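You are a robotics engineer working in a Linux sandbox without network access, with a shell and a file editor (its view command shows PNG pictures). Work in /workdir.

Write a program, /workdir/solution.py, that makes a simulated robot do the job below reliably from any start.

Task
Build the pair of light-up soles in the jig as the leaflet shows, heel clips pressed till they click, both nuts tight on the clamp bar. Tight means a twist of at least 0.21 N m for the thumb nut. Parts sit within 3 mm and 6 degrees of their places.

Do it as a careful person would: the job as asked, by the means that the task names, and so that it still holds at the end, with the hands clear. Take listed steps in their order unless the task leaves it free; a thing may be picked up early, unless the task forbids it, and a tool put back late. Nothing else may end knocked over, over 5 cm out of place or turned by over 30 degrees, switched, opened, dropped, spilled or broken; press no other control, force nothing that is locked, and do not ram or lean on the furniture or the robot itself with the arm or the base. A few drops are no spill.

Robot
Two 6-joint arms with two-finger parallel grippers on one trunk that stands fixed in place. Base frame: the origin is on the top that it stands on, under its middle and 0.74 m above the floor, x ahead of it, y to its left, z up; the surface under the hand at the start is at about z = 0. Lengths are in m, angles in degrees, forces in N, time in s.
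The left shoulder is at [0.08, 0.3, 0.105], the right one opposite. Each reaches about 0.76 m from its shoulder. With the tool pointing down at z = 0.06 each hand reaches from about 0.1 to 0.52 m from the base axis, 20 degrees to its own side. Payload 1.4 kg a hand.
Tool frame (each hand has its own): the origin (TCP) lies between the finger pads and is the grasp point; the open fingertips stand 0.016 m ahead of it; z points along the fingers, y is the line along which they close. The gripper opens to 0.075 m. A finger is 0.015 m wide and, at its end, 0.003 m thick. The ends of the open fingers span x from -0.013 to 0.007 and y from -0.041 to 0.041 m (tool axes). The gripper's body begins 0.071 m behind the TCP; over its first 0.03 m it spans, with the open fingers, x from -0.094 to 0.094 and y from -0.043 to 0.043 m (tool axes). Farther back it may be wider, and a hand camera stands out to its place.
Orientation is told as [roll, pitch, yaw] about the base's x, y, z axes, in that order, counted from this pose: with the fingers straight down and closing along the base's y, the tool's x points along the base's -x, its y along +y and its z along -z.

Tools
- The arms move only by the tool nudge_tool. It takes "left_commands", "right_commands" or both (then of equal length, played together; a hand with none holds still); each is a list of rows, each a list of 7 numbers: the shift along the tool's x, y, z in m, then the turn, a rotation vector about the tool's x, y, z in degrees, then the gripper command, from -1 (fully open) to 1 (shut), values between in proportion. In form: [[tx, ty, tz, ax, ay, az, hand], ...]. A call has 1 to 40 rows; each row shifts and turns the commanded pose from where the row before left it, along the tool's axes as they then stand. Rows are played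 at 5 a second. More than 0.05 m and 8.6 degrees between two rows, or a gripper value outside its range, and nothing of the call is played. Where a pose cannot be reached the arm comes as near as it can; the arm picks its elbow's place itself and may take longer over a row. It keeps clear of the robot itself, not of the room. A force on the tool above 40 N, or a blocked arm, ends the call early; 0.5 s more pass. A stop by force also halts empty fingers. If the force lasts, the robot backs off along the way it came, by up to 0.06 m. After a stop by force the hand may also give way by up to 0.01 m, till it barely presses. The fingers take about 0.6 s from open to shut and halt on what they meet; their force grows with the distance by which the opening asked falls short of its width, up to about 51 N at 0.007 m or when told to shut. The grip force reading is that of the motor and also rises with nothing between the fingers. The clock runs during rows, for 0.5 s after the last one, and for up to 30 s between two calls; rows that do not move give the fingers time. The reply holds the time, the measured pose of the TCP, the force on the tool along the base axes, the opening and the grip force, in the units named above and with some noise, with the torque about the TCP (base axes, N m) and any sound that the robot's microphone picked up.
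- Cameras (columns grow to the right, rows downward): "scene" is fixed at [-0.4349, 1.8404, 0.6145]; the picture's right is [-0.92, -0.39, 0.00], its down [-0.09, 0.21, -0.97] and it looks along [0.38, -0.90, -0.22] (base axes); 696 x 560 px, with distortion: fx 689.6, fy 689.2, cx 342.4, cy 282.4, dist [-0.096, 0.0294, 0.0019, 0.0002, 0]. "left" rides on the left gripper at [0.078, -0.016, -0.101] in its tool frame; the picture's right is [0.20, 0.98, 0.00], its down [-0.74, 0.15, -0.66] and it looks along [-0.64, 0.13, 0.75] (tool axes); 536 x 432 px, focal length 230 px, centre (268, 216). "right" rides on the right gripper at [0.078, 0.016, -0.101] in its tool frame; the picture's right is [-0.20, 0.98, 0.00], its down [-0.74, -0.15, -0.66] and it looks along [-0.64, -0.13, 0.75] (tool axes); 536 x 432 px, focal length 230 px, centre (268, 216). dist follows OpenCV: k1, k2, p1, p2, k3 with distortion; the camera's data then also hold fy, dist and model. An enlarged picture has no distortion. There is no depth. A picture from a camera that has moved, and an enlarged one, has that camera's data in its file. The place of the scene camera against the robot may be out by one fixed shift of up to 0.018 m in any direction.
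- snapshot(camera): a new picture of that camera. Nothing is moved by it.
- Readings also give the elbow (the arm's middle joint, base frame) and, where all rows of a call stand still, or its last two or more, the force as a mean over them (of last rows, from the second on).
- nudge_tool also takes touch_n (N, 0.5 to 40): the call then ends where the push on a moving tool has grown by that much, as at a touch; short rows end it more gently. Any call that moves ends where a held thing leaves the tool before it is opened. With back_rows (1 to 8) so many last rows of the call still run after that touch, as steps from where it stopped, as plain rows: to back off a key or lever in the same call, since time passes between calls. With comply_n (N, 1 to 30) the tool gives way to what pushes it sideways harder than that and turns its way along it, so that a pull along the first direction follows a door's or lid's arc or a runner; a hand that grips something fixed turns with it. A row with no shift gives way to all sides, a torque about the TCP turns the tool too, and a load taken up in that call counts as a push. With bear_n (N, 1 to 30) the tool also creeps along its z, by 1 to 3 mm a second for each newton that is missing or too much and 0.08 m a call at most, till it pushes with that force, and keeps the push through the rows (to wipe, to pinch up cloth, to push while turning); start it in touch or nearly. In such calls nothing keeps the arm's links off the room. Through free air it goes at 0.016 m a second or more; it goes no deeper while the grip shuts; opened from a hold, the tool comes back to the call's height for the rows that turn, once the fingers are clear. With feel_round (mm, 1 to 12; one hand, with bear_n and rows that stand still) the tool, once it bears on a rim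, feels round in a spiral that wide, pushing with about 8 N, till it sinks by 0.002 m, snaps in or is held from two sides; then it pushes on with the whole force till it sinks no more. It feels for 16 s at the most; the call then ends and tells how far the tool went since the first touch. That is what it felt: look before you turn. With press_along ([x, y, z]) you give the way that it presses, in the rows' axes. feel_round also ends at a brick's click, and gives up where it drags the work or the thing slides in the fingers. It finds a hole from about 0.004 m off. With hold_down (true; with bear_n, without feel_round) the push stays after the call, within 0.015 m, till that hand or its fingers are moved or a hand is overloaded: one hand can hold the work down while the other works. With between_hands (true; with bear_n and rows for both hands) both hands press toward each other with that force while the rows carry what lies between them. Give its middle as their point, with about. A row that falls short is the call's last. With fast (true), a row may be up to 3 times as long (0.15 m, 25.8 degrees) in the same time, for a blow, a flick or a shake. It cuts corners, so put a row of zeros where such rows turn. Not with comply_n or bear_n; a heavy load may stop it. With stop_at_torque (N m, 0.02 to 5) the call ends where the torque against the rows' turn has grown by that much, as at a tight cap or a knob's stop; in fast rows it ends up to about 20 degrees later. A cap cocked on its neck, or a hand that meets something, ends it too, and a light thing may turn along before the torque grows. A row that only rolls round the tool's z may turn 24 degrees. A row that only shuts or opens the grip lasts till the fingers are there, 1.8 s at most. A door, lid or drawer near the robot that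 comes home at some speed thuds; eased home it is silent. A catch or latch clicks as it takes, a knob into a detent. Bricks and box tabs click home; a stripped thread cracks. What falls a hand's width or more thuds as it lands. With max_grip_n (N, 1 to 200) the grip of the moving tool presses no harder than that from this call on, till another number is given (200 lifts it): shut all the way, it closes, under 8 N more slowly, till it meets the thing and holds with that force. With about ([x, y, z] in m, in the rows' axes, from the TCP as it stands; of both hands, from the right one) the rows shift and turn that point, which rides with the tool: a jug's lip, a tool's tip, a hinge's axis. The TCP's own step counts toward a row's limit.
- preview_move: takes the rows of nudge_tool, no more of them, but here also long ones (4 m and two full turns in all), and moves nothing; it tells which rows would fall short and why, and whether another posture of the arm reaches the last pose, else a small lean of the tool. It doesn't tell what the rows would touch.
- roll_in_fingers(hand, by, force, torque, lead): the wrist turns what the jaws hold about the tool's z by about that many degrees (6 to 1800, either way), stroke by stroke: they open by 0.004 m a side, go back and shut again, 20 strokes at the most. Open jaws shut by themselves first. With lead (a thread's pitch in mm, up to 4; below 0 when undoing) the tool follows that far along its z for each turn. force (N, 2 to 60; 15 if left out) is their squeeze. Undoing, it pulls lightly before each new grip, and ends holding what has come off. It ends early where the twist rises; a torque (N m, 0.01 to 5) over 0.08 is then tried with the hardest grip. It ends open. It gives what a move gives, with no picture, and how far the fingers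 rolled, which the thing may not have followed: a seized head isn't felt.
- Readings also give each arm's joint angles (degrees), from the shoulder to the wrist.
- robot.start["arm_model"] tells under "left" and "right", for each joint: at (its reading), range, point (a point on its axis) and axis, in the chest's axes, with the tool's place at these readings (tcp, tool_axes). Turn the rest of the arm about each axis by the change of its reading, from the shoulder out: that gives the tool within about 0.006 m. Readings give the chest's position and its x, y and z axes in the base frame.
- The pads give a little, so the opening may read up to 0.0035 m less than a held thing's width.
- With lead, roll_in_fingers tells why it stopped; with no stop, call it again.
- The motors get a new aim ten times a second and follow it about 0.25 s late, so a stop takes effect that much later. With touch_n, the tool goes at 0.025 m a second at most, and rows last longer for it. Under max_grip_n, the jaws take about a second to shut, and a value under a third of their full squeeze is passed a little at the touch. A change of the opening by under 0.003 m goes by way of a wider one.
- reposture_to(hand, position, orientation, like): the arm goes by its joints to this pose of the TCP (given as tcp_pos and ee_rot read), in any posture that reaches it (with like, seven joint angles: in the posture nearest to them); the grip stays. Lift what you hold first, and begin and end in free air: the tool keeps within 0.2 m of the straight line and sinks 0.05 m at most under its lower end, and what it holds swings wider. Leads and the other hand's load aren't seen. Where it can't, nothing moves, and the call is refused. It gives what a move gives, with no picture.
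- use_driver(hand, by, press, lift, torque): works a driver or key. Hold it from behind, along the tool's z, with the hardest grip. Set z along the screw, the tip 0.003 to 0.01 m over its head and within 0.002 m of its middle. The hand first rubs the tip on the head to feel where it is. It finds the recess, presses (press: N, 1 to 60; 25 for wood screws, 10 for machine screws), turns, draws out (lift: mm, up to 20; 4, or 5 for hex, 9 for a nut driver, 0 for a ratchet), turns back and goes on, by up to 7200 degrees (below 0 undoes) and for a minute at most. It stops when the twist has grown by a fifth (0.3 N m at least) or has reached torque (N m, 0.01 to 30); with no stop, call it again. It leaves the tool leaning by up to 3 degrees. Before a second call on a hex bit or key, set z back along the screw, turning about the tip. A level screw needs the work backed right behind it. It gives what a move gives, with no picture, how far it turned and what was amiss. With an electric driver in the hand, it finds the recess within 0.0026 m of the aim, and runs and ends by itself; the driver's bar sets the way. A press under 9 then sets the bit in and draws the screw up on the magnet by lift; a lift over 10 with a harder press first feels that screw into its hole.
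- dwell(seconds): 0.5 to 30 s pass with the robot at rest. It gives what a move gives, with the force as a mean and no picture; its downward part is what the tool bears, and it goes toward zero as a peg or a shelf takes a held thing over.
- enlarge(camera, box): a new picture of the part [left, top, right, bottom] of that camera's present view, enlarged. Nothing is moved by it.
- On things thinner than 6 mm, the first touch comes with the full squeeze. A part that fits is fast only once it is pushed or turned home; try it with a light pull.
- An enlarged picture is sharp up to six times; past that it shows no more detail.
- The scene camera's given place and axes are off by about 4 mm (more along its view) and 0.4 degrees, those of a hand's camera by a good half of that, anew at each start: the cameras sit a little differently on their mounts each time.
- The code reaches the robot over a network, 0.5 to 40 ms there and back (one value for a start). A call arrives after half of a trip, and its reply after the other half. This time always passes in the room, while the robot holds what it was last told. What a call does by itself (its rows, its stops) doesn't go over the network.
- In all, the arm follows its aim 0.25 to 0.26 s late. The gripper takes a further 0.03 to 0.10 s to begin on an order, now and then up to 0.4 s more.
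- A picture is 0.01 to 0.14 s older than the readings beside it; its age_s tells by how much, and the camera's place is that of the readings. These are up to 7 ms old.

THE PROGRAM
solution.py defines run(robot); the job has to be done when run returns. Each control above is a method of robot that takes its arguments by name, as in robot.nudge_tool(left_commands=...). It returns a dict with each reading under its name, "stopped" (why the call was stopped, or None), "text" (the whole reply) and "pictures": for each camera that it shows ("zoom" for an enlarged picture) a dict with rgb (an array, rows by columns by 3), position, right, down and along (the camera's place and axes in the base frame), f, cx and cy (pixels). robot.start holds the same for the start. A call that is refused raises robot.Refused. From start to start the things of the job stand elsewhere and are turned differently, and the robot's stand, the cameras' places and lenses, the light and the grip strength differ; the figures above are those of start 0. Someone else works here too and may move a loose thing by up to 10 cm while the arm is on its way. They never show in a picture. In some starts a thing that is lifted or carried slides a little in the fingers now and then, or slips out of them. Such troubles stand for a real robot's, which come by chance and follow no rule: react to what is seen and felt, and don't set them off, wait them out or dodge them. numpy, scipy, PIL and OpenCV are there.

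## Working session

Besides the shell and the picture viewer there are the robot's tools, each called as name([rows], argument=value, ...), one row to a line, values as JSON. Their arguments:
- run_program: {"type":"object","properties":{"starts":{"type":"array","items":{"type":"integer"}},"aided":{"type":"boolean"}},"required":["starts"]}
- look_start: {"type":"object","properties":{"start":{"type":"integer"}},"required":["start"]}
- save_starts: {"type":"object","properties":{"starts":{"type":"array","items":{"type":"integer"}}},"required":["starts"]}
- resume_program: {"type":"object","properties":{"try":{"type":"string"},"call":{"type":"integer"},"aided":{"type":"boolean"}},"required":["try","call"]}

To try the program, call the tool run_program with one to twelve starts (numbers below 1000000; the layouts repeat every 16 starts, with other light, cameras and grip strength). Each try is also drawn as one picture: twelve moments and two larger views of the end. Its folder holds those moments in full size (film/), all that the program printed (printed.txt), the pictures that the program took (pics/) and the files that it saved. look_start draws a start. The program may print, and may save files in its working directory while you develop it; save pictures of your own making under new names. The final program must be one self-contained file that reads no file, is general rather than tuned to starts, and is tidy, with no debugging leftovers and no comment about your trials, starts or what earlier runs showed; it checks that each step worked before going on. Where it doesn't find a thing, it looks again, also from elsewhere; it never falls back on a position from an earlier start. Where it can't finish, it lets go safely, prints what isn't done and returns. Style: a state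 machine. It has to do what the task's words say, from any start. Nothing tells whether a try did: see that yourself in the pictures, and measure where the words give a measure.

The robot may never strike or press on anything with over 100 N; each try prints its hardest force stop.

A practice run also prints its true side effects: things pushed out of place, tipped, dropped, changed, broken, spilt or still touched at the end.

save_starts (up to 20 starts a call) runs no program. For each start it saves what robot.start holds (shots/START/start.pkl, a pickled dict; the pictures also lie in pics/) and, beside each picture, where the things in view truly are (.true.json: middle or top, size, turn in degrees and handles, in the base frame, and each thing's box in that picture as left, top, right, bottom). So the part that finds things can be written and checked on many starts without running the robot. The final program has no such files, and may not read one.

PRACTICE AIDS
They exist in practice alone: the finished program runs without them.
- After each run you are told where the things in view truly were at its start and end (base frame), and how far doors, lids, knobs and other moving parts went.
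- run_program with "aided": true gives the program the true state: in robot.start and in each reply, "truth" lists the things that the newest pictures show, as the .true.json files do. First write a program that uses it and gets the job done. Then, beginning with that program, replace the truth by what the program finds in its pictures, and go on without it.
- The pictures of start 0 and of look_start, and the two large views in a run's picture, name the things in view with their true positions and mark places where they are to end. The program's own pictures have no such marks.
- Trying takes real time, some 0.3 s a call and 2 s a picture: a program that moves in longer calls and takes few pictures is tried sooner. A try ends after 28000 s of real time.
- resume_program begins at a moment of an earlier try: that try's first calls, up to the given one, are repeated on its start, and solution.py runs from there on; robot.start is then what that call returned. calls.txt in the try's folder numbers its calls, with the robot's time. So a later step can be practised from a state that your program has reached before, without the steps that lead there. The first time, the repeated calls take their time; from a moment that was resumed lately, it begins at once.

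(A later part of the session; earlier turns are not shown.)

View /workdir/tmp/a.png

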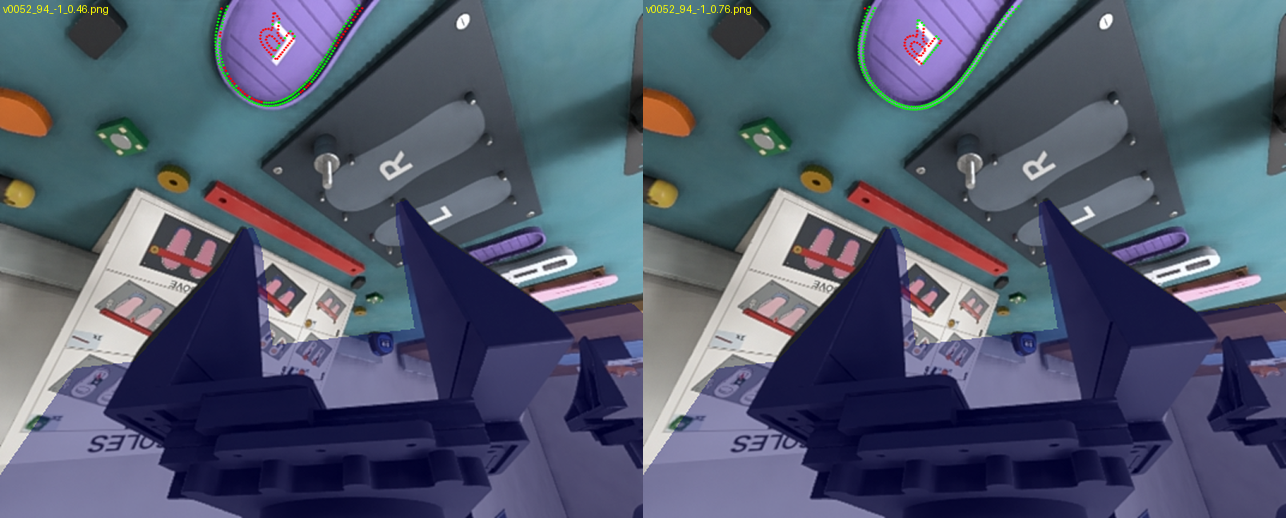

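```bash
cd /workdir; awk '/^== approach \(.thumb nut., 1\)/{p=1} /^== screw/{if(p)c++; if(c==2)exit} p' runs/033_start82/log.txt | grep -v "heed" | cut -c1-170 | head -90
```

```text
== approach ('thumb nut', 1) [738] t=1123 left [284.  52. -75.] thing [554.38 519.03   0.     0.     0.    -0.67] grasp [  0.     0.     5.5    3.49 -19.8   19.8 ] gap 47
   [741] spot n=1 sup 1.00 seen 174 step [-0.05  1.33  0.55 -0.2   0.18  0.  ] 
== grip ('thumb nut', 1) [741] t=1130 
   [744] settled [ 0.15  0.14 -0.93 -0.26 -0.12 -0.05]
   [745] settled [-0.59 -0.42 -0.21 -0.2   0.01 -0.12]
   [746] l {'max_grip_n': 200} at [554.78 520.27   5.41   3.07 -19.87  19.04] F [0.9 0.4 1.5] T 0.0 gap 26.8 
== ferry ('thumb nut', 1) [747] t=1139 
   [750] l {'bear_n': 3} at [284.67  53.19  10.85  -9.71 -18.48 -54.25] F [-0.4  1.   2.5] T 0.03 gap 26.8 
== choose ('thumb nut', 1) [753] t=1153 
== approach ('thumb nut', 1) [753] t=1153 left final thing [284.71  53.12   0.     0.     0.   -74.69] grasp [ 0.   0.   5.5  0.   0.  40. ] gap 47.1
   [756] spot n=6 sup 0.99 seen 171 step [ 2.62  3.85  3.33  0.44 -0.29 -4.87] 
== grip ('thumb nut', 1) [756] t=1155 
   [758] settled [-0.35  0.62 -1.12 -0.05 -0.    0.15]
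   [760] settled [ 0.23  0.82 -0.36  0.01  0.07  0.05]
   [761] l {'max_grip_n': 200} at [290.7   51.99   5.34  -0.01   0.07 -32.29] F [ 1.  -0.6  0.6] T 0.01 gap 27.8 
== fit ('thumb nut', 1) [762] t=1165 
   [765] load n=8 sup 0.85 seen 106 step [-0.05  0.46  0.87 -0.06 -3.7   0.  ] 
   [765] gauge jig z1.5 sup 0.92 seen 1483 step [-0.1   0.12  0.27 -0.06  0.12 -0.01]
        -> rel [ 1.34 -0.11 40.68  2.34 -2.7   0.09]
   [768] load n=8 sup 0.85 seen 107 step [-0.47 -0.02  0.61  0.   -0.    0.01] 
   [768] gauge jig z1.5 sup 0.91 seen 1397 step [-0.44 -0.67  0.43  0.01  0.12 -0.17]
        -> rel [-0.52  0.45 21.91  0.19 -0.25  0.18]
== insert ('thumb nut', 1) [768] t=1172 
   [770] settled [-0.47 -0.18 -0.28 -0.02  0.28 -0.11]
   [771] l {'bear_n': 4} rel [-0.47 -0.37 11.41  0.14 -0.17 -0.01] F [1.2 1.1 3.7] T 0.0 gap 27.8 
== screw ('thumb nut', 1) [771] t=1177 
   [774] l {'fast': True} at [321.79 368.2   56.18   0.53   0.45 113.25] F [-0.8 -0.8 -0.7] T -0.05 gap 42.9 
   [775] settled [-0.96  0.18  1.15  0.11 -0.19  0.13]
   [776] l {'max_grip_n': 28} at [321.85 368.4   60.07  -0.25  -0.41 113.73] F [ 0.3 -0.1 -0.1] T -0.02 gap 7.5 
!! screw: the thumb nut is not on its stud
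== recover ('thumb nut', 1) [776] t=1185 
== find_nut ('thumb nut', 1) [778] t=1189 
   [782] gauge jig z1.5 sup 0.98 seen 1246 step [ 0.37 -0.41 -0.07  0.04 -0.06  0.  ]
   [782] gauge thumb nut z4 sup 0.20 seen 170 step [ 0.12 -0.04 -0.16  0.    0.03  0.  ]
== search ('thumb nut', 1) [782] t=1199 
== choose ('thumb nut', 1) [784] t=1202 
== approach ('thumb nut', 1) [786] t=1202 left [284.  52.  75.] thing [295.3  360.18  14.79   1.79  -0.7    3.88] grasp [  0.     0.     5.5  -36.43   9.76 146.12] gap 47
   [789] spot n=1 sup 1.00 seen 138 step [ 0.98 -0.87 -0.65 -2.37 -2.47  0.31] 
== grip ('thumb nut', 1) [789] t=1212 
   [791] settled [-0.1  -0.97 -1.28 -0.41  0.02  0.12]
   [793] settled [ 0.06  0.83  0.08  0.13 -0.31  0.09]
   [794] l {'max_grip_n': 200} at [296.28 359.81  19.51 -39.3    8.52 149.64] F [-0.7 -0.8  1.5] T -0.01 gap 27.3 
== ferry ('thumb nut', 1) [795] t=1221 
   [799] l {'bear_n': 3} at [ 282.85   50.67   12.62   33.71   13.5  -131.95] F [-0.6 -0.9  2.2] T 0.03 gap 27.3 
== choose ('thumb nut', 1) [802] t=1240 
== approach ('thumb nut', 1) [802] t=1240 left final thing [282.98  50.77   0.     0.     0.    74.51] grasp [  0.    0.    5.5   0.    0.  130. ] gap 47.1
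   [805] spot n=9 sup 0.99 seen 170 step [-0.74  3.92  2.92 -0.01  0.06 -7.16] 
== grip ('thumb nut', 1) [805] t=1244 
   [807] settled [ 0.53 -0.07 -0.07 -0.14  0.17 -0.02]
   [808] settled [ 0.31 -0.48 -0.16 -0.24  0.13 -0.12]
   [809] l {'max_grip_n': 200} at [ 277.76   51.4     4.72   -0.19    0.13 -156.02] F [0.1 0.6 0.6] T 0.01 gap 27.2 
== fit ('thumb nut', 1) [810] t=1252 
   [813] load n=8 sup 0.86 seen 103 step [ 1.45  0.48  0.78 -0.14 -2.69 -0.02] 
   [813] gauge jig z1.5 sup 0.91 seen 1500 step [ 0.25  0.96 -0.21  0.15  0.01  0.32]
        -> rel [ 0.99  1.48 41.31  2.07  1.28 -0.29]
   [816] load n=8 sup 0.88 seen 102 step [-0.52 -0.02  0.62 -0.06 -0.05 -0.02] 
   [816] gauge jig z1.5 sup 0.90 seen 1379 step [-0.36 -0.24  0.02  0.    0.06 -0.08]
        -> rel [ 0.34 -0.1  22.57  0.41  0.39  0.26]
== insert ('thumb nut', 1) [816] t=1263 
   [821] settled [ 0.62  0.08  1.28  0.08 -0.06 -0.04]
   [822] l {'bear_n': 4} rel [ 0.03  0.99 11.55  0.17  0.22 -0.04] F [2.8 1.5 4.5] T -0.03 gap 27.2 
   [823] l {'bear_n': 4} rel [-0.17  0.15 11.56  0.76  0.44 -0.33] F [-0.2  0.5  4. ] T 0.01 gap 27.2 
   [824] l {'bear_n': 4} rel [-0.24  0.26 11.58  0.83  0.5  -0.33] F [-0.1  1.   4.4] T 0.0 gap 27.2 
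   [826] settled [ 0.76  0.05  0.91 -0.11 -0.19  0.17]
   [828] load n=1 sup 0.96 seen 102 step [-0.75 -0.11  0.78 -0.03  0.63 -0.01] 
   [828] gauge jig z1.5 sup 0.88 seen 1376 step [-0.06 -0.08 -0.03  0.04  0.03 -0.02]
        -> rel [ 0.06 -0.08 22.68 -0.2  -0.45  0.18]
   [832] settled [ 0.13 -0.06 -0.18  0.06  0.05  0.07]
   [833] l {'bear_n': 4} rel [ 0.13 -0.94 12.53  0.32  0.33  0.07] F [-0.1  0.3  3.9] T 0.03 gap 27.2 
   [834] l {'bear_n': 4} rel [ 0.56 -0.8  12.61  0.74  0.43 -0.22] F [0.2 0.1 3.4] T -0.01 gap 27.2 
   [835] l {'bear_n': 4} rel [ 0.46 -0.63 12.51  0.74  0.43 -0.22] F [-0.3 -0.6  4.5] T 0.02 gap 27.2 
   [837] settled [ 0.51 -0.13 -0.62 -0.12 -0.17  0.28]
   [839] load n=1 sup 0.99 seen 102 step [-0.79 -0.11  0.8  -0.02  0.84 -0.01] 
   [839] gauge jig z1.5 sup 0.88 seen 1345 step [-0.02 -0.57 -0.05 -0.02 -0.   -0.15]
        -> rel [ 0.07 -0.73 21.29 -0.44 -0.56  0.42]
   [840] settled [ 0.09  0.25  0.85 -0.1   0.28  0.02]
   [841] l {'bear_n': 4} rel [ 0.53  0.25 13.22 -0.02  0.03  0.01] F [1.4 0.4 4.8] T -0.02 gap 27.2 
   [842] l {'bear_n': 4} rel [ 0.48 -0.78 13.4   0.38  0.48 -0.29] F [-1.1  0.4  4.2] T -0.02 gap 27.2 
   [843] l {'bear_n': 4} rel [ 0.33 -0.72 13.31  0.46  0.54 -0.29] F [ 0.1 -0.7  5.8] T -0.01 gap 27.2 
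   [845] settled [ 1.16  0.41 -0.93  0.01  0.2  -0.09]
   [847] load n=1 sup 0.99 seen 102 step [-0.58 -0.12  0.62 -0.03  0.57  0.01] 
   [847] gauge jig z1.5 sup 0.90 seen 1332 step [ 0.35  0.48  0.19 -0.02 -0.04  0.15]
        -> rel [ 0.06  0.61 20.54 -0.64 -0.48 -0.22]
   [849] settled [ 0.14 -0.27  1.    0.13 -0.16 -0.02]
   [850] l {'bear_n': 4} rel [-0.47 -0.55  7.91  0.08  0.19  0.08] F [-0.2  0.2 -0.3] T -0.01 gap 27.2 
   [851] l {'bear_n': 4} rel [-0.34 -0.11  6.13  0.14  0.11  0.08] F [ 1.2 -0.4  3.2] T 0.04 gap 27.7 
```

```bash
cd /workdir; awk '/^== approach/{a=$0; sub(/^== approach /,"",a); sub(/grasp.*/,"",a); gsub(/ +/," ",a)} /spot n=/{s=$0; gsub(/ +/," ",s); print a, s}' runs/033_start82/log.txt | cut -c1-200; echo; cat runs/03[03]*/log.txt | grep "spot n=" | sed 's/.*sup //; s/seen [0-9]* step \[//' | awk '$1>0.9{z=$4<0?-$4:$4; h[int(z)]++} END{for(k in h)print k,h[k]}' | sort -n; grep "gauge jig" runs/033_start82/log.txt | awk 'NR%6==0' | cut -c1-100
```

```text
('outsole', 1) [110] t=162 left final thing [261.07 41.44 0. 0. 0. 3.93]   [113] spot n=1 sup 1.00 seen 885 step [-0.4 0.4 -0.16 0.33 0.06 -0.15] 
('outsole', -1) [134] t=225 left final thing [270.34 455.96 0. 0. 0. 0.61]   [137] spot n=1 sup 1.00 seen 930 step [ 0.05 0.29 -0.02 -0.24 -0.02 0.11] 
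('midsole', 1) [159] t=255 left final thing [242.18 546.88 0. 0. 0. 1.45]   [162] spot n=1 sup 1.00 seen 992 step [ 0.28 0.22 -0.32 -0.09 0.05 0.1 ] 
('midsole', -1) [183] t=287 left [284. 20. 15.] thing [265.19 -36.54 -17.79 8.19 -2.78 3.55]   [186] spot n=22 sup 0.36 seen 994 step [-5.48 -0.44 7.65 14.18 9.14 -5.37] 
('midsole', -1) [189] t=308 left final thing [239.52 -59.04 -12.76 4.75 0.07 4.01]   [193] spot n=23 sup 1.00 seen 1044 step [ 0.38 -1.07 12.53 0.21 0.1 -0.38] 
('midsole', -1) [193] t=325 left final thing [251.82 -58.48 0. 0. 0. 3.08]   [196] spot n=1 sup 1.00 seen 1014 step [ 0.81 1.03 -0.48 0.14 0.1 0.14] 
('light module', 1) [219] t=359 left final thing [492.91 485.07 0. 0. 0. 88.55]   [222] spot n=1 sup 1.00 seen 163 step [ 1.65 -0.1 -0.91 -0.03 0.13 0.32] 
('light module', -1) [247] t=397 left [284. 52. 75.] thing [458.33 -3.52 0. 0. 0. 152.17]   [250] spot n=1 sup 1.00 seen 165 step [-0.92 1.37 -0.85 -0.32 0.09 0.68] 
('light module', -1) [263] t=426 left final thing [284.44 52.59 0. 0. 0. 75.12]   [266] spot n=1 sup 1.00 seen 163 step [-0.51 -2. 0.08 -0.27 0.05 0.23] 
('gel pad', 1) [288] t=456 left final thing [349.23 650.87 0. 0. 0. 42.01]   [291] spot n=1 sup 0.98 seen 185 step [ 1.36 1.27 -0.84 0.59 0.08 -0.82] 
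('gel pad', -1) [332] t=520 right [284. 52. 75.] thing [497.76 -72.14 0. 0. 0. 33.55]   [336] spot n=17 sup 0.99 seen 200 step [ 0.87 -0.11 0.1 2.56 -6.69 0.26] 
('gel pad', -1) [336] t=537 right [284. 52. 75.] thing [500.56 -86.78 0.1 4.43 -5.75 33.47]   [339] spot n=1 sup 0.98 seen 199 step [ 0.03 -2.37 0.94 0.13 -0.14 -0.2 ] 
('gel pad', -1) [354] t=567 left final thing [286.01 54.22 0. 0. 0. 74.87]   [358] spot n=11 sup 0.98 seen 187 step [-0.06 2.35 0.69 -0.22 -0.26 3.93] 
('gel pad', -1) [358] t=580 left final thing [294.86 64.02 0. 0. 0. 74. ]   [361] spot n=1 sup 0.98 seen 187 step [ 1.32 -0.73 1.11 0.08 -0.26 0.04] 
('arch shank', 1) [386] t=614 left final thing [475.78 399.8 0. 0. 0. 29.88]   [390] spot n=17 sup 0.82 seen 159 step [ 0.75 -1.61 0.16 -0.3 0.19 -0.31] 
('arch shank', -1) [412] t=658 left [ 284. 52. -135.] thing [380.4 -42.64 0. 0. 0. 167.02]   [415] spot n=1 sup 0.99 seen 141 step [-0.57 1.93 -0.16 -0.39 -0.33 0.09] 
('arch shank', -1) [427] t=686 left final thing [ 285.41 51.58 0. -0. -0. -135.36]   [430] spot n=1 sup 0.99 seen 139 step [ 1.94 0.09 -0.31 0.17 -0.05 0.06] 
('heel clip', 1) [451] t=724 left [284. 36. -15.] thing [345.79 756.08 0. 0. 0. 101.59]   [454] spot n=1 sup 0.96 seen 418 step [ 2.07 0.7 -1.68 0.19 -0.16 0.15] 
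('heel clip', 1) [466] t=755 left final thing [284.41 36.67 0. 0. 0. -14.91]   [469] spot n=1 sup 0.97 seen 442 step [ 1.21 -0.62 -0.98 -0.19 -0.22 -3.02] 
('heel clip', -1) [493] t=788 right [ 284. 36. -165.] thing [ 390.34 -223.11 0. 0. 0. 160.9 ]   [497] spot n=11 sup 0.96 seen 349 step [-5.37 -2.17 -7.11 -5.31 1.87 8.09] 
('heel clip', -1) [497] t=799 right [ 284. 36. -165.] thing [ 394.82 -230.77 -7.11 -4.07 -7.22 167.9 ]   [500] spot n=1 sup 1.00 seen 355 step [-0.5 2.31 0.96 -0.64 1.46 0.38] 
('heel clip', -1) [506] t=813 right [284. 36. -90.] thing [ 394.78 -233.21 -6.34 -6.35 -7.93 168.14]   [509] spot n=11 sup 0.95 seen 364 step [-0.54 -2.99 -3.39 -5.92 1.16 0.9 ] 
('heel clip', -1) [521] t=841 left final thing [283.9 35.45 0. -0. -0. -90.26]   [526] spot n=17 sup 0.94 seen 437 step [-2.33 1.35 -0.43 -0.6 -1.22 -4.82] 
('heel clip', -1) [526] t=858 left final thing [300.25 49.47 0. -0. -0. -97.85]   [529] spot n=1 sup 0.96 seen 446 step [-0.81 0.44 -0.71 -0.1 -0.21 0.16] 
('insole', 1) [553] t=896 left final thing [187.39 684.22 18. 0. 0. 2.08]   [556] spot n=1 sup 1.00 seen 440 step [-0.41 1.51 -0.67 0.05 -0.13 0.16] 
('insole', -1) [580] t=935 left final thing [ 185.61 -162.86 0. 0. 0. 9.44]   [583] spot n=22 sup 0.97 seen 498 step [ 2.99 0.47 17.43 0.18 -0.11 -1.24] 
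('insole', -1) [595] t=942 right [284. 36. 0.] thing [ 201.69 -164.65 18. 0. 0. 8.85]   [599] spot n=17 sup 0.95 seen 482 step [ 5.57 -0.32 -13.72 4.97 -1.96 3.81] 
('insole', -1) [613] t=959 right [284. 36. 0.] thing [ 193.98 -172.44 4.28 5.05 -1.74 8.84]   [616] spot n=1 sup 0.97 seen 464 step [ 0.41 -2.85 1.11 0.47 -0.29 -0.15] 
('insole', -1) [640] t=979 right [284. 36. 0.] thing [ 194.81 -175.29 5.15 5.55 -1.99 8.69]   [643] spot n=3 sup 0.96 seen 510 step [-3.07 6.79 1.05 0.24 0.55 0.83] 
('insole', -1) [659] t=1008 left final thing [283.88 34.7 0. 0. 0. -0.2 ]   [663] spot n=22 sup 0.95 seen 532 step [-2.19 1.22 18.47 0.27 -0.03 5.27] 
('insole', -1) [663] t=1020 left final thing [295.04 49.53 18. 0. 0. -2.41]   [666] spot n=1 sup 0.97 seen 468 step [ 0.86 1.01 0.54 0.2 -0.03 0.17] 
('clamp bar', 0) [687] t=1050 left final thing [453.38 221.54 0. 0. 0. 92.65]   [690] spot n=1 sup 1.00 seen 519 step [-1.08 -0.11 2.43 0.26 -0.2 -0.13] 
('thumb nut', 1) [738] t=1123 left [284. 52. -75.] thing [554.38 519.03 0. 0. 0. -0.67]   [741] spot n=1 sup 1.00 seen 174 step [-0.05 1.33 0.55 -0.2 0.18 0. ] 
('thumb nut', 1) [753] t=1153 left final thing [284.71 53.12 0. 0. 0. -74.69]   [756] spot n=6 sup 0.99 seen 171 step [ 2.62 3.85 3.33 0.44 -0.29 -4.87] 
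('thumb nut', 1) [786] t=1202 left [284. 52. 75.] thing [295.3 360.18 14.79 1.79 -0.7 3.88]   [789] spot n=1 sup 1.00 seen 138 step [ 0.98 -0.87 -0.65 -2.37 -2.47 0.31] 
('thumb nut', 1) [802] t=1240 left final thing [282.98 50.77 0. 0. 0. 74.51]   [805] spot n=9 sup 0.99 seen 170 step [-0.74 3.92 2.92 -0.01 0.06 -7.16] 
('thumb nut', -1) [929] t=1464 left final thing [467.46 49.59 0. 0. 0. 0.64]   [933] spot n=1 sup 0.97 seen 171 step [ 1.69 -1.89 0.48 0.05 0.06 -0.13] 

0 325
1 46
2 21
3 4
7 1
10 1
12 1
13 1
17 1
18 1
   [159] gauge jig z1.5 sup 0.97 seen 1352 step [-0.47  0.52  0.37  0.05 -0.02  0.04]
   [219] gauge jig z1.5 sup 0.94 seen 1728 step [-0.42 -0.36 -0.19 -0.03 -0.01 -0.1 ]
   [288] gauge jig z1.5 sup 0.97 seen 2922 step [-0.16 -0.04 -0.13 -0.02  0.02  0.04]
   [372] gauge jig z1.5 sup 0.98 seen 1770 step [ 0.49  0.3  -0.01  0.16  0.01 -0.02]
   [438] gauge jig z1.5 sup 0.89 seen 2720 step [ 0.29 -0.12 -0.06  0.4   0.24  0.22]
   [537] gauge jig z1.5 sup 0.95 seen 2614 step [-0.01  0.17  0.29 -0.08  0.01 -0.  ]
   [674] gauge jig z1.5 sup 0.86 seen 1295 step [-0.14  0.5   0.06 -0.03 -0.07  0.19]
   [726] gauge jig z1.5 sup 0.84 seen 1302 step [-0.23  0.29  0.1  -0.01  0.01  0.04]
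   [816] gauge jig z1.5 sup 0.90 seen 1379 step [-0.36 -0.24  0.02  0.    0.06 -0.08]
   [946] gauge jig z1.5 sup 0.96 seen 1306 step [ 0.35 -0.15 -0.18 -0.26 -0.03 -0.16]
```

```bash
cd /workdir; ls; ls src dev; wc -l src/*.py; cat solution.py
```

```text
bak
dev
pics
runs
shots
solution.py
src
start0
tmp
dev:
__pycache__
aimtest.py
an_bob.py
an_drift.py
an_fric.py
ba.py
ba_grp.py
ba_jig.py
ba_jig2.py
ba_parts.py
base.py
boot_jig.py
boot_parts.py
build.sh
colstat.py
data.py
devrun.py
ed.py
ev.py
exp.py
explore.py
fing0.py
fing1.py
harvest.py
ins.py
jobrun.py
kin.py
kinfit0.py
kinfit1.py
kinfit2.py
layouts.py
leaf.py
ls_truth.py
models0.py
mont.py
nutst.py
off.py
rect.py
showlog.py
sm.sh
sol_dev.py
st.py
t_aim.py
t_arm.py
t_cal.py
t_cal0.py
t_cal1.py
t_j.py
t_lean.py
t_map.py
t_map2.py
t_miss.py
t_plan.py
t_reach.py
t_sag.py
t_small.py
t_survey.py
t_sv.py
t_sv2.py
t_sv3.py
t_sv4.py
t_why.py
t_x.py
v_load.py
v_spot.py
v_tr.py
x_bob.py
x_drop.py
x_feel.py
x_seat.py

src:
a_geom.py
b_vision.py
c_models.py
d_arm.py
e_hand.py
f_scene.py
g_bench.py
h_plan.py
i_job.py
   116 src/a_geom.py
   420 src/b_vision.py
   157 src/c_models.py
   181 src/d_arm.py
   304 src/e_hand.py
   178 src/f_scene.py
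   103 src/g_bench.py
   232 src/h_plan.py
   590 src/i_job.py
  2281 total
import sys
sys.path.insert(0,'/workdir/dev')
from jobrun import *
def run(robot):
    drive(robot)
```

```bash
cd /workdir; cat src/f_scene.py src/g_bench.py
```

```text
# ------------------------------------------------------------------------------------ the bench

STAND_TOP = 18 * MM
SOLES = ("outsole", "midsole", "insole")
SYMMETRY = {"light module": np.pi, "arch shank": np.pi, "gel pad": np.pi, "clamp bar": np.pi,
            "thumb nut": 10 * DEG}
COUNTS = {"jig": 1, "outsole": 2, "midsole": 2, "insole": 2, "clamp bar": 1, "light module": 2,
          "arch shank": 2, "gel pad": 2, "heel clip": 2, "thumb nut": 2}
SIGHTINGS = {"outsole": 3, "midsole": 3, "clamp bar": 2, "jig": 4, "insole": 1, "heel clip": 1,
             "gel pad": 1, "light module": 1, "arch shank": 1, "thumb nut": 1}


class Thing:
    """A part or the jig. Once a part is built in, it has a `base` and a `seat`: its pose on it."""

    def __init__(self, name, side, frame, merit=0.0):
        self.name, self.side, self.frame, self.merit = name, side, frame, merit
        self.shape, self.lies_level = SHAPES[name, side], True
        self.base = self.seat = None
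        self.failures = collections.Counter()

    def corners(self, frame=None):
        outline = self.shape.outline * MM
        points = [np.c_[outline, np.full(len(outline), z)] for z in (0, self.shape.height)]
        return apply(self.frame if frame is None else frame, np.vstack(points))

    def distance(self, point):
        return np.linalg.norm(self.frame[:2, 3] - point[:2])

    def matches(self, other):
        turned = wrap(yaw_of(self.frame) - yaw_of(other.frame), SYMMETRY.get(self.name, 2 * np.pi))
        return (self.name, self.side) == (other.name, other.side) and abs(turned) < 20 * DEG


def sides_of(name):
    return (1, -1) if name in SOLES else (0,)


def level_of(name, frame):
    """The height of what a loose thing lies on."""
    return STAND_TOP if name == "insole" and frame[2, 3] > STAND_TOP / 2 else 0.0


def shown_share(view, thing):
    points = apply(inverse(view.camera) @ thing.frame, thing.shape.edges[:, :3] * MM)
    return view.pictures[0].shows(view.pictures[0].project(points)).mean()


def is_above_bench(view, thing, seen):
    return -5 * MM < thing.corners(view.frame @ seen)[:, 2].min() < STUD_TOP * MM


def is_genuine(view, thing, seen):
    """Tells a black part from a shadow or an empty pocket of its size."""
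    if thing.shape.colour != "black":
        return True
    picture, face = view.pictures[0], np.vstack([thing.shape.outline * share for share in (0.3, 0.6)])
    points = np.c_[face * MM, np.full(len(face), thing.shape.height)]
    pixels = picture.project(apply(inverse(view.hand.mount) @ seen, points))
    return likeness("black", picture.sample(pixels[None]), picture.bench).mean() > 0.6


def measure(view, thing, reach, shifts=()):
    """Fits a loose thing to a view, starting from its pose; gives the fit and the pose seen."""
    tilt = np.clip(2 * np.sqrt(view.hand.calibration.spread[3, 3]), 1.5 * DEG, 4 * DEG)
    tilt = tilt if thing.lies_level else 10 * DEG
    start = inverse(view.camera) @ thing.frame
    doubt = [10 * MM, 10 * MM, 0.15 * tilt - 2 * MM, tilt, tilt, 8 * DEG]
    fit = fit_with_care(view.pictures, [(thing.shape, start)], start, doubt, reach, shifts=shifts)
    return fit, view.hand.mount @ fit.frame


def measure_askew(view, thing):
    """As `measure`, for a part that may have come to lie tilted on something."""
    start, doubt = inverse(view.camera) @ thing.frame, np.repeat([12 * MM, 15 * DEG], 3)
    fits = [fit_edges(view.pictures, [(thing.shape, start)], start, doubt, 3 * MM + thing.shape.radius / 15,
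                      start=[0, 0, 0, roll * DEG, pitch * DEG, 0])
            for roll, pitch in ((0, 0), (22, 0), (-22, 0), (0, 12), (0, -12))]
    fit = max(fits, key=lambda fit: fit.support)
    return fit, view.hand.mount @ fit.frame


def take_in(view, thing, fit, seen):
    """Lets a thing that lies level teach the arm, and notes where it is."""
    calibration, level = view.hand.calibration, level_of(thing.name, view.frame @ seen)
    thing.lies_level = calibration.learn(view.joints, seen, fit.spread, level, thing)
    thing.frame = calibration.place(thing, level) if thing.lies_level else view.frame @ seen
    thing.merit = fit.support


def recognise(view, name, centre, leeway, level, askew, sides=None, axis=None):
    """The best sighting (thing, fit, pose seen) of a kind of thing near a point, or None."""
    picture, camera, trials = view.pictures[0], view.camera, []
    period = SYMMETRY.get(name, 2 * np.pi)
    for side in sides or sides_of(name):
        shape = SHAPES[name, side]
        step = np.clip(7 * MM / shape.radius, 3 * DEG, 10 * DEG)
        angles = np.arange(0, period, step)
        if axis is not None:
            angles = angles[np.abs(wrap(angles - axis, np.pi)) < 13 * DEG]
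        matches = match_outline(picture, camera, shape, centre, level, leeway, angles)
        score, frame = max(matches, key=lambda match: match[0])
        trials.append((score, side, frame))
        turned = [match for match in matches if abs(wrap(yaw_of(match[1]) - yaw_of(frame))) > 2]
        if turned and (name in SOLES or name == "jig"):
            score, frame = max(turned, key=lambda match: match[0])
            trials.append((score, side, frame))
    sightings = []
    for score, side, frame in trials:
        thing = Thing(name, side, frame)
        if score > 0.25 and shown_share(view, thing) > 0.5:
            fit, seen = measure(view, thing, 7 * MM if thing.shape.radius > 50 * MM else 3 * MM)
            if 0.45 < fit.support < 0.93:
                thing.frame = flat_pose(*(view.frame @ seen)[:2, 3], level, yaw_of(view.frame @ seen))
                fit, seen = max((fit, seen), measure(view, thing, 4 * MM), key=lambda pair: pair[0].support)
            sightings.append((thing, fit, seen))
            if askew and fit.support < 0.94:
                tilted, seen = measure_askew(view, thing)
                if tilted.support > max(fit.support + 0.04, 0.85) and is_above_bench(view, thing, seen):
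                    sightings.append((thing, tilted, seen))
    best = max((sighting for sighting in sightings if is_genuine(view, sighting[0], sighting[2])),
               key=lambda sighting: sighting[1].support, default=None)
    return best if best and best[1].support > 0.7 else None


def rim_of(pixels):
    """The pixels that lie just around a patch."""
    return (pixels[:, None] + 2 * np.array([(1, 1), (1, -1), (-1, 1), (-1, -1)])).reshape(-1, 2)


def candidates(view, name, level, bench_around):
    """Where a kind of thing may lie in a view: distance, middle and direction of its length."""
    picture, camera, shape = view.pictures[0], view.camera, SHAPES[name, sides_of(name)[0]]
    height = level + shape.height * 0.7
    for pixels, around in blobs(picture, shape.colour):
        points = on_plane(picture, camera, pixels[::1 + len(pixels) // 3000], height)[:, :2]
        centre, size, angle = cv2.minAreaRect(points.astype(np.float32))
        distance = np.linalg.norm(centre - camera[:2, 3])
        fits = 1.1 < max(size) / shape.radius < 2.4 + 20 * MM / shape.radius
        whole, large = picture.shows(rim_of(pixels), 1).all(), shape.radius > 50 * MM
        if distance < 0.42 and fits and around >= bench_around and (whole or large):
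            slender = large and max(size) > 1.7 * min(size) and name != "jig"
            axis = (angle + 90 * (size[1] > size[0])) * DEG if slender else None
            yield distance + 0.2 * (not whole), np.array(centre), axis


def find_all(views, name, repeats, level, askew=False):
    """The things of a kind that some views show, each measured in the best few of them.

    With `askew` they may also lie tilted, and on other things than the bench.
    """
    shape, things, tried = SHAPES[name, sides_of(name)[0]], [], []
    near = min(shape.radius + 10 * MM, 35 * MM)
    ranked = [(*candidate, view) for view in views
              for candidate in candidates(view, name, level, 0.0 if askew else 0.25)]
    for _, centre, axis, view in sorted(ranked, key=lambda candidate: candidate[0]):
        tries = [found for place, found in tried if np.linalg.norm(place - centre) < near]
        if sum(tries) >= repeats or len(tries) >= repeats + 3:
            continue
        sighting = recognise(view, name, centre, max(10 * MM, shape.radius / 2), level, askew,
                             axis=axis)
        tried.append((centre, bool(sighting)))
        if sighting:
            thing, fit, seen = sighting
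            thing.frame = view.frame @ seen
            known = next((other for other in things if other.distance(thing.frame[:3, 3]) < near), None)
            if known is None:
                take_in(view, thing, fit, seen)
                things.append(thing)
            elif known.matches(thing):
                view.hand.calibration.learn(view.joints, seen, fit.spread, level, known)
                known.merit = max(known.merit, fit.support)
            elif fit.support > known.merit:
                take_in(view, thing, fit, seen)
                things[things.index(known)] = thing
    return things


def join_worlds(hand, own, common):
    """Shifts and turns one arm's world so that its things fall on those the other arm saw."""
    pairs = [(thing, other) for thing in own for other in common
             if thing.matches(other) and thing.distance(other.frame[:3, 3]) < 50 * MM
             and thing.lies_level and other.lies_level]
    if len(pairs) < 2:
        return
    source, goal = (np.array([complex(*pair[k].frame[:2, 3]) for pair in pairs]) for k in (0, 1))
    weights = np.ones(len(pairs))
    for _ in range(5):
        start, end = np.average(source, weights=weights), np.average(goal, weights=weights)
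        spin = unit_phase(np.sum(weights * (goal - end) * np.conj(source - start)) + 0.003)
        weights = 1 / (1 + (np.abs(end + spin * (source - start) - goal) / (3 * MM)) ** 2)
    shift = end - spin * start
    hand.calibration.anchor = flat_pose(shift.real, shift.imag, 0, np.angle(spin))
    for thing in own:
        thing.frame = hand.calibration.anchor @ thing.frame


def unit_phase(number):
    return number / abs(number)


class Bench:
    """The things of the job and a height map of what else stands on the bench."""
    CELL, CORNER, CELLS = 3 * MM, np.array([-0.05, -1.05]), (310, 700)
    CLUTTER, LEAFLET_SLOPE, LEAFLET_TOP = 50 * MM, 1.5, 0.26

    def __init__(self, things, views):
        self.things = things
        self.jig = next(thing for thing in things if thing.name == "jig")
        grid = self.CORNER + np.stack(np.indices(self.CELLS), -1) * self.CELL
        hidden = np.ones(self.CELLS, np.uint8)
        for view in views:
            picture = view.pictures[0]
            points = apply(inverse(view.camera), np.dstack([grid, np.zeros(self.CELLS)]))
            pixels = picture.project(points).clip(-99, 9000).astype(np.float32)
            bare = cv2.erode(picture.bare & picture.free, np.ones((3, 3)))
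            close = (points[..., 2] > 0.03) & (np.linalg.norm(points, axis=2) < 0.55)
            hidden[close & (cv2.remap(bare, pixels, None, cv2.INTER_NEAREST) > 0)] = 0
        for thing in things:
            self.paint(hidden, thing.corners(), 0, margin=12 * MM)
        hidden = cv2.morphologyEx(hidden, cv2.MORPH_OPEN, np.ones((3, 3)))
        self.fixed = hidden.astype(np.float32) * self.CLUTTER
        behind = grid - self.jig.frame[:2, 3]
        sheet = cv2.morphologyEx(hidden, cv2.MORPH_OPEN, np.ones((21, 21)))
        sheet = cv2.dilate(sheet, np.ones((13, 13))) & hidden
        sheet &= (behind[..., 0] > 0.1) & (np.abs(behind[..., 1]) < 0.35)
        depth = np.cumsum(np.maximum.accumulate(sheet), 0) * self.CELL
        slope = np.minimum(depth * self.LEAFLET_SLOPE + 4 * MM, self.LEAFLET_TOP)
        self.leaflet = depth > 0
        self.fixed = np.where(self.leaflet, slope, self.fixed).astype(np.float32)
        for thing in things:
            self.note_stand(thing)

    def note_stand(self, thing):
        if thing.lies_level and level_of(thing.name, thing.frame) > 0:
            self.paint(self.fixed, thing.corners(), STAND_TOP - 3 * MM, margin=6 * MM)

    def add(self, thing):
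        """Takes in a part that was found later on, and may have been charted as clutter."""
        cleared = self.fixed.copy()
        self.paint(cleared, thing.corners(), 0, margin=25 * MM)
        self.fixed = np.where(self.fixed == np.float32(self.CLUTTER), cleared, self.fixed)
        self.things.append(thing)
        self.note_stand(thing)

    def paint(self, chart, points, value, margin=0.0):
        cells = (points[:, 1::-1] - self.CORNER[::-1]) / self.CELL
        hull = cv2.convexHull(cells.round().astype(np.int32))
        cv2.fillConvexPoly(chart, hull, float(value))
        cv2.polylines(chart, [hull], True, float(value), max(1, int(2 * margin / self.CELL)))

    def heights(self, without=None, margin=0.0):
        """How high things stand over each cell."""
        chart, slabs = self.fixed.copy(), []
        for thing in self.things:
            if thing is not without:
                slabs += [apply(thing.frame, np.c_[loop, np.full(len(loop), top)] * MM)
                          for loop, _, top in thing.shape.layers]
        for slab in sorted(slabs, key=lambda slab: slab[:, 2].max()):
            self.paint(chart, slab, slab[:, 2].max(), margin)
        return np.maximum(chart, self.fixed)

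    def look_up(self, chart, points):
        cells = ((points[..., :2] - self.CORNER) / self.CELL).round().astype(int)
        cells = cells.clip(0, np.array(self.CELLS) - 1)
        return chart[cells[..., 0], cells[..., 1]]

    def headroom(self, chart, points):
        """How far the lowest of some points stays above what stands under it."""
        return (points[..., 2] - self.look_up(chart, points)).min(-1)

    def supports(self, thing):
        """Whether a part can be lying where it was seen: not in the air, not in the leaflet."""
        return (self.headroom(self.heights(margin=12 * MM), thing.corners()) < 16 * MM
                and not self.look_up(self.leaflet, thing.frame[:3, 3]))

    def elbow_room(self, chart):
        """For each cell the distance to the nearest one that is not bare bench."""
        return cv2.distanceTransform((chart <= 0).astype(np.uint8), cv2.DIST_L2, 3) * self.CELL
```

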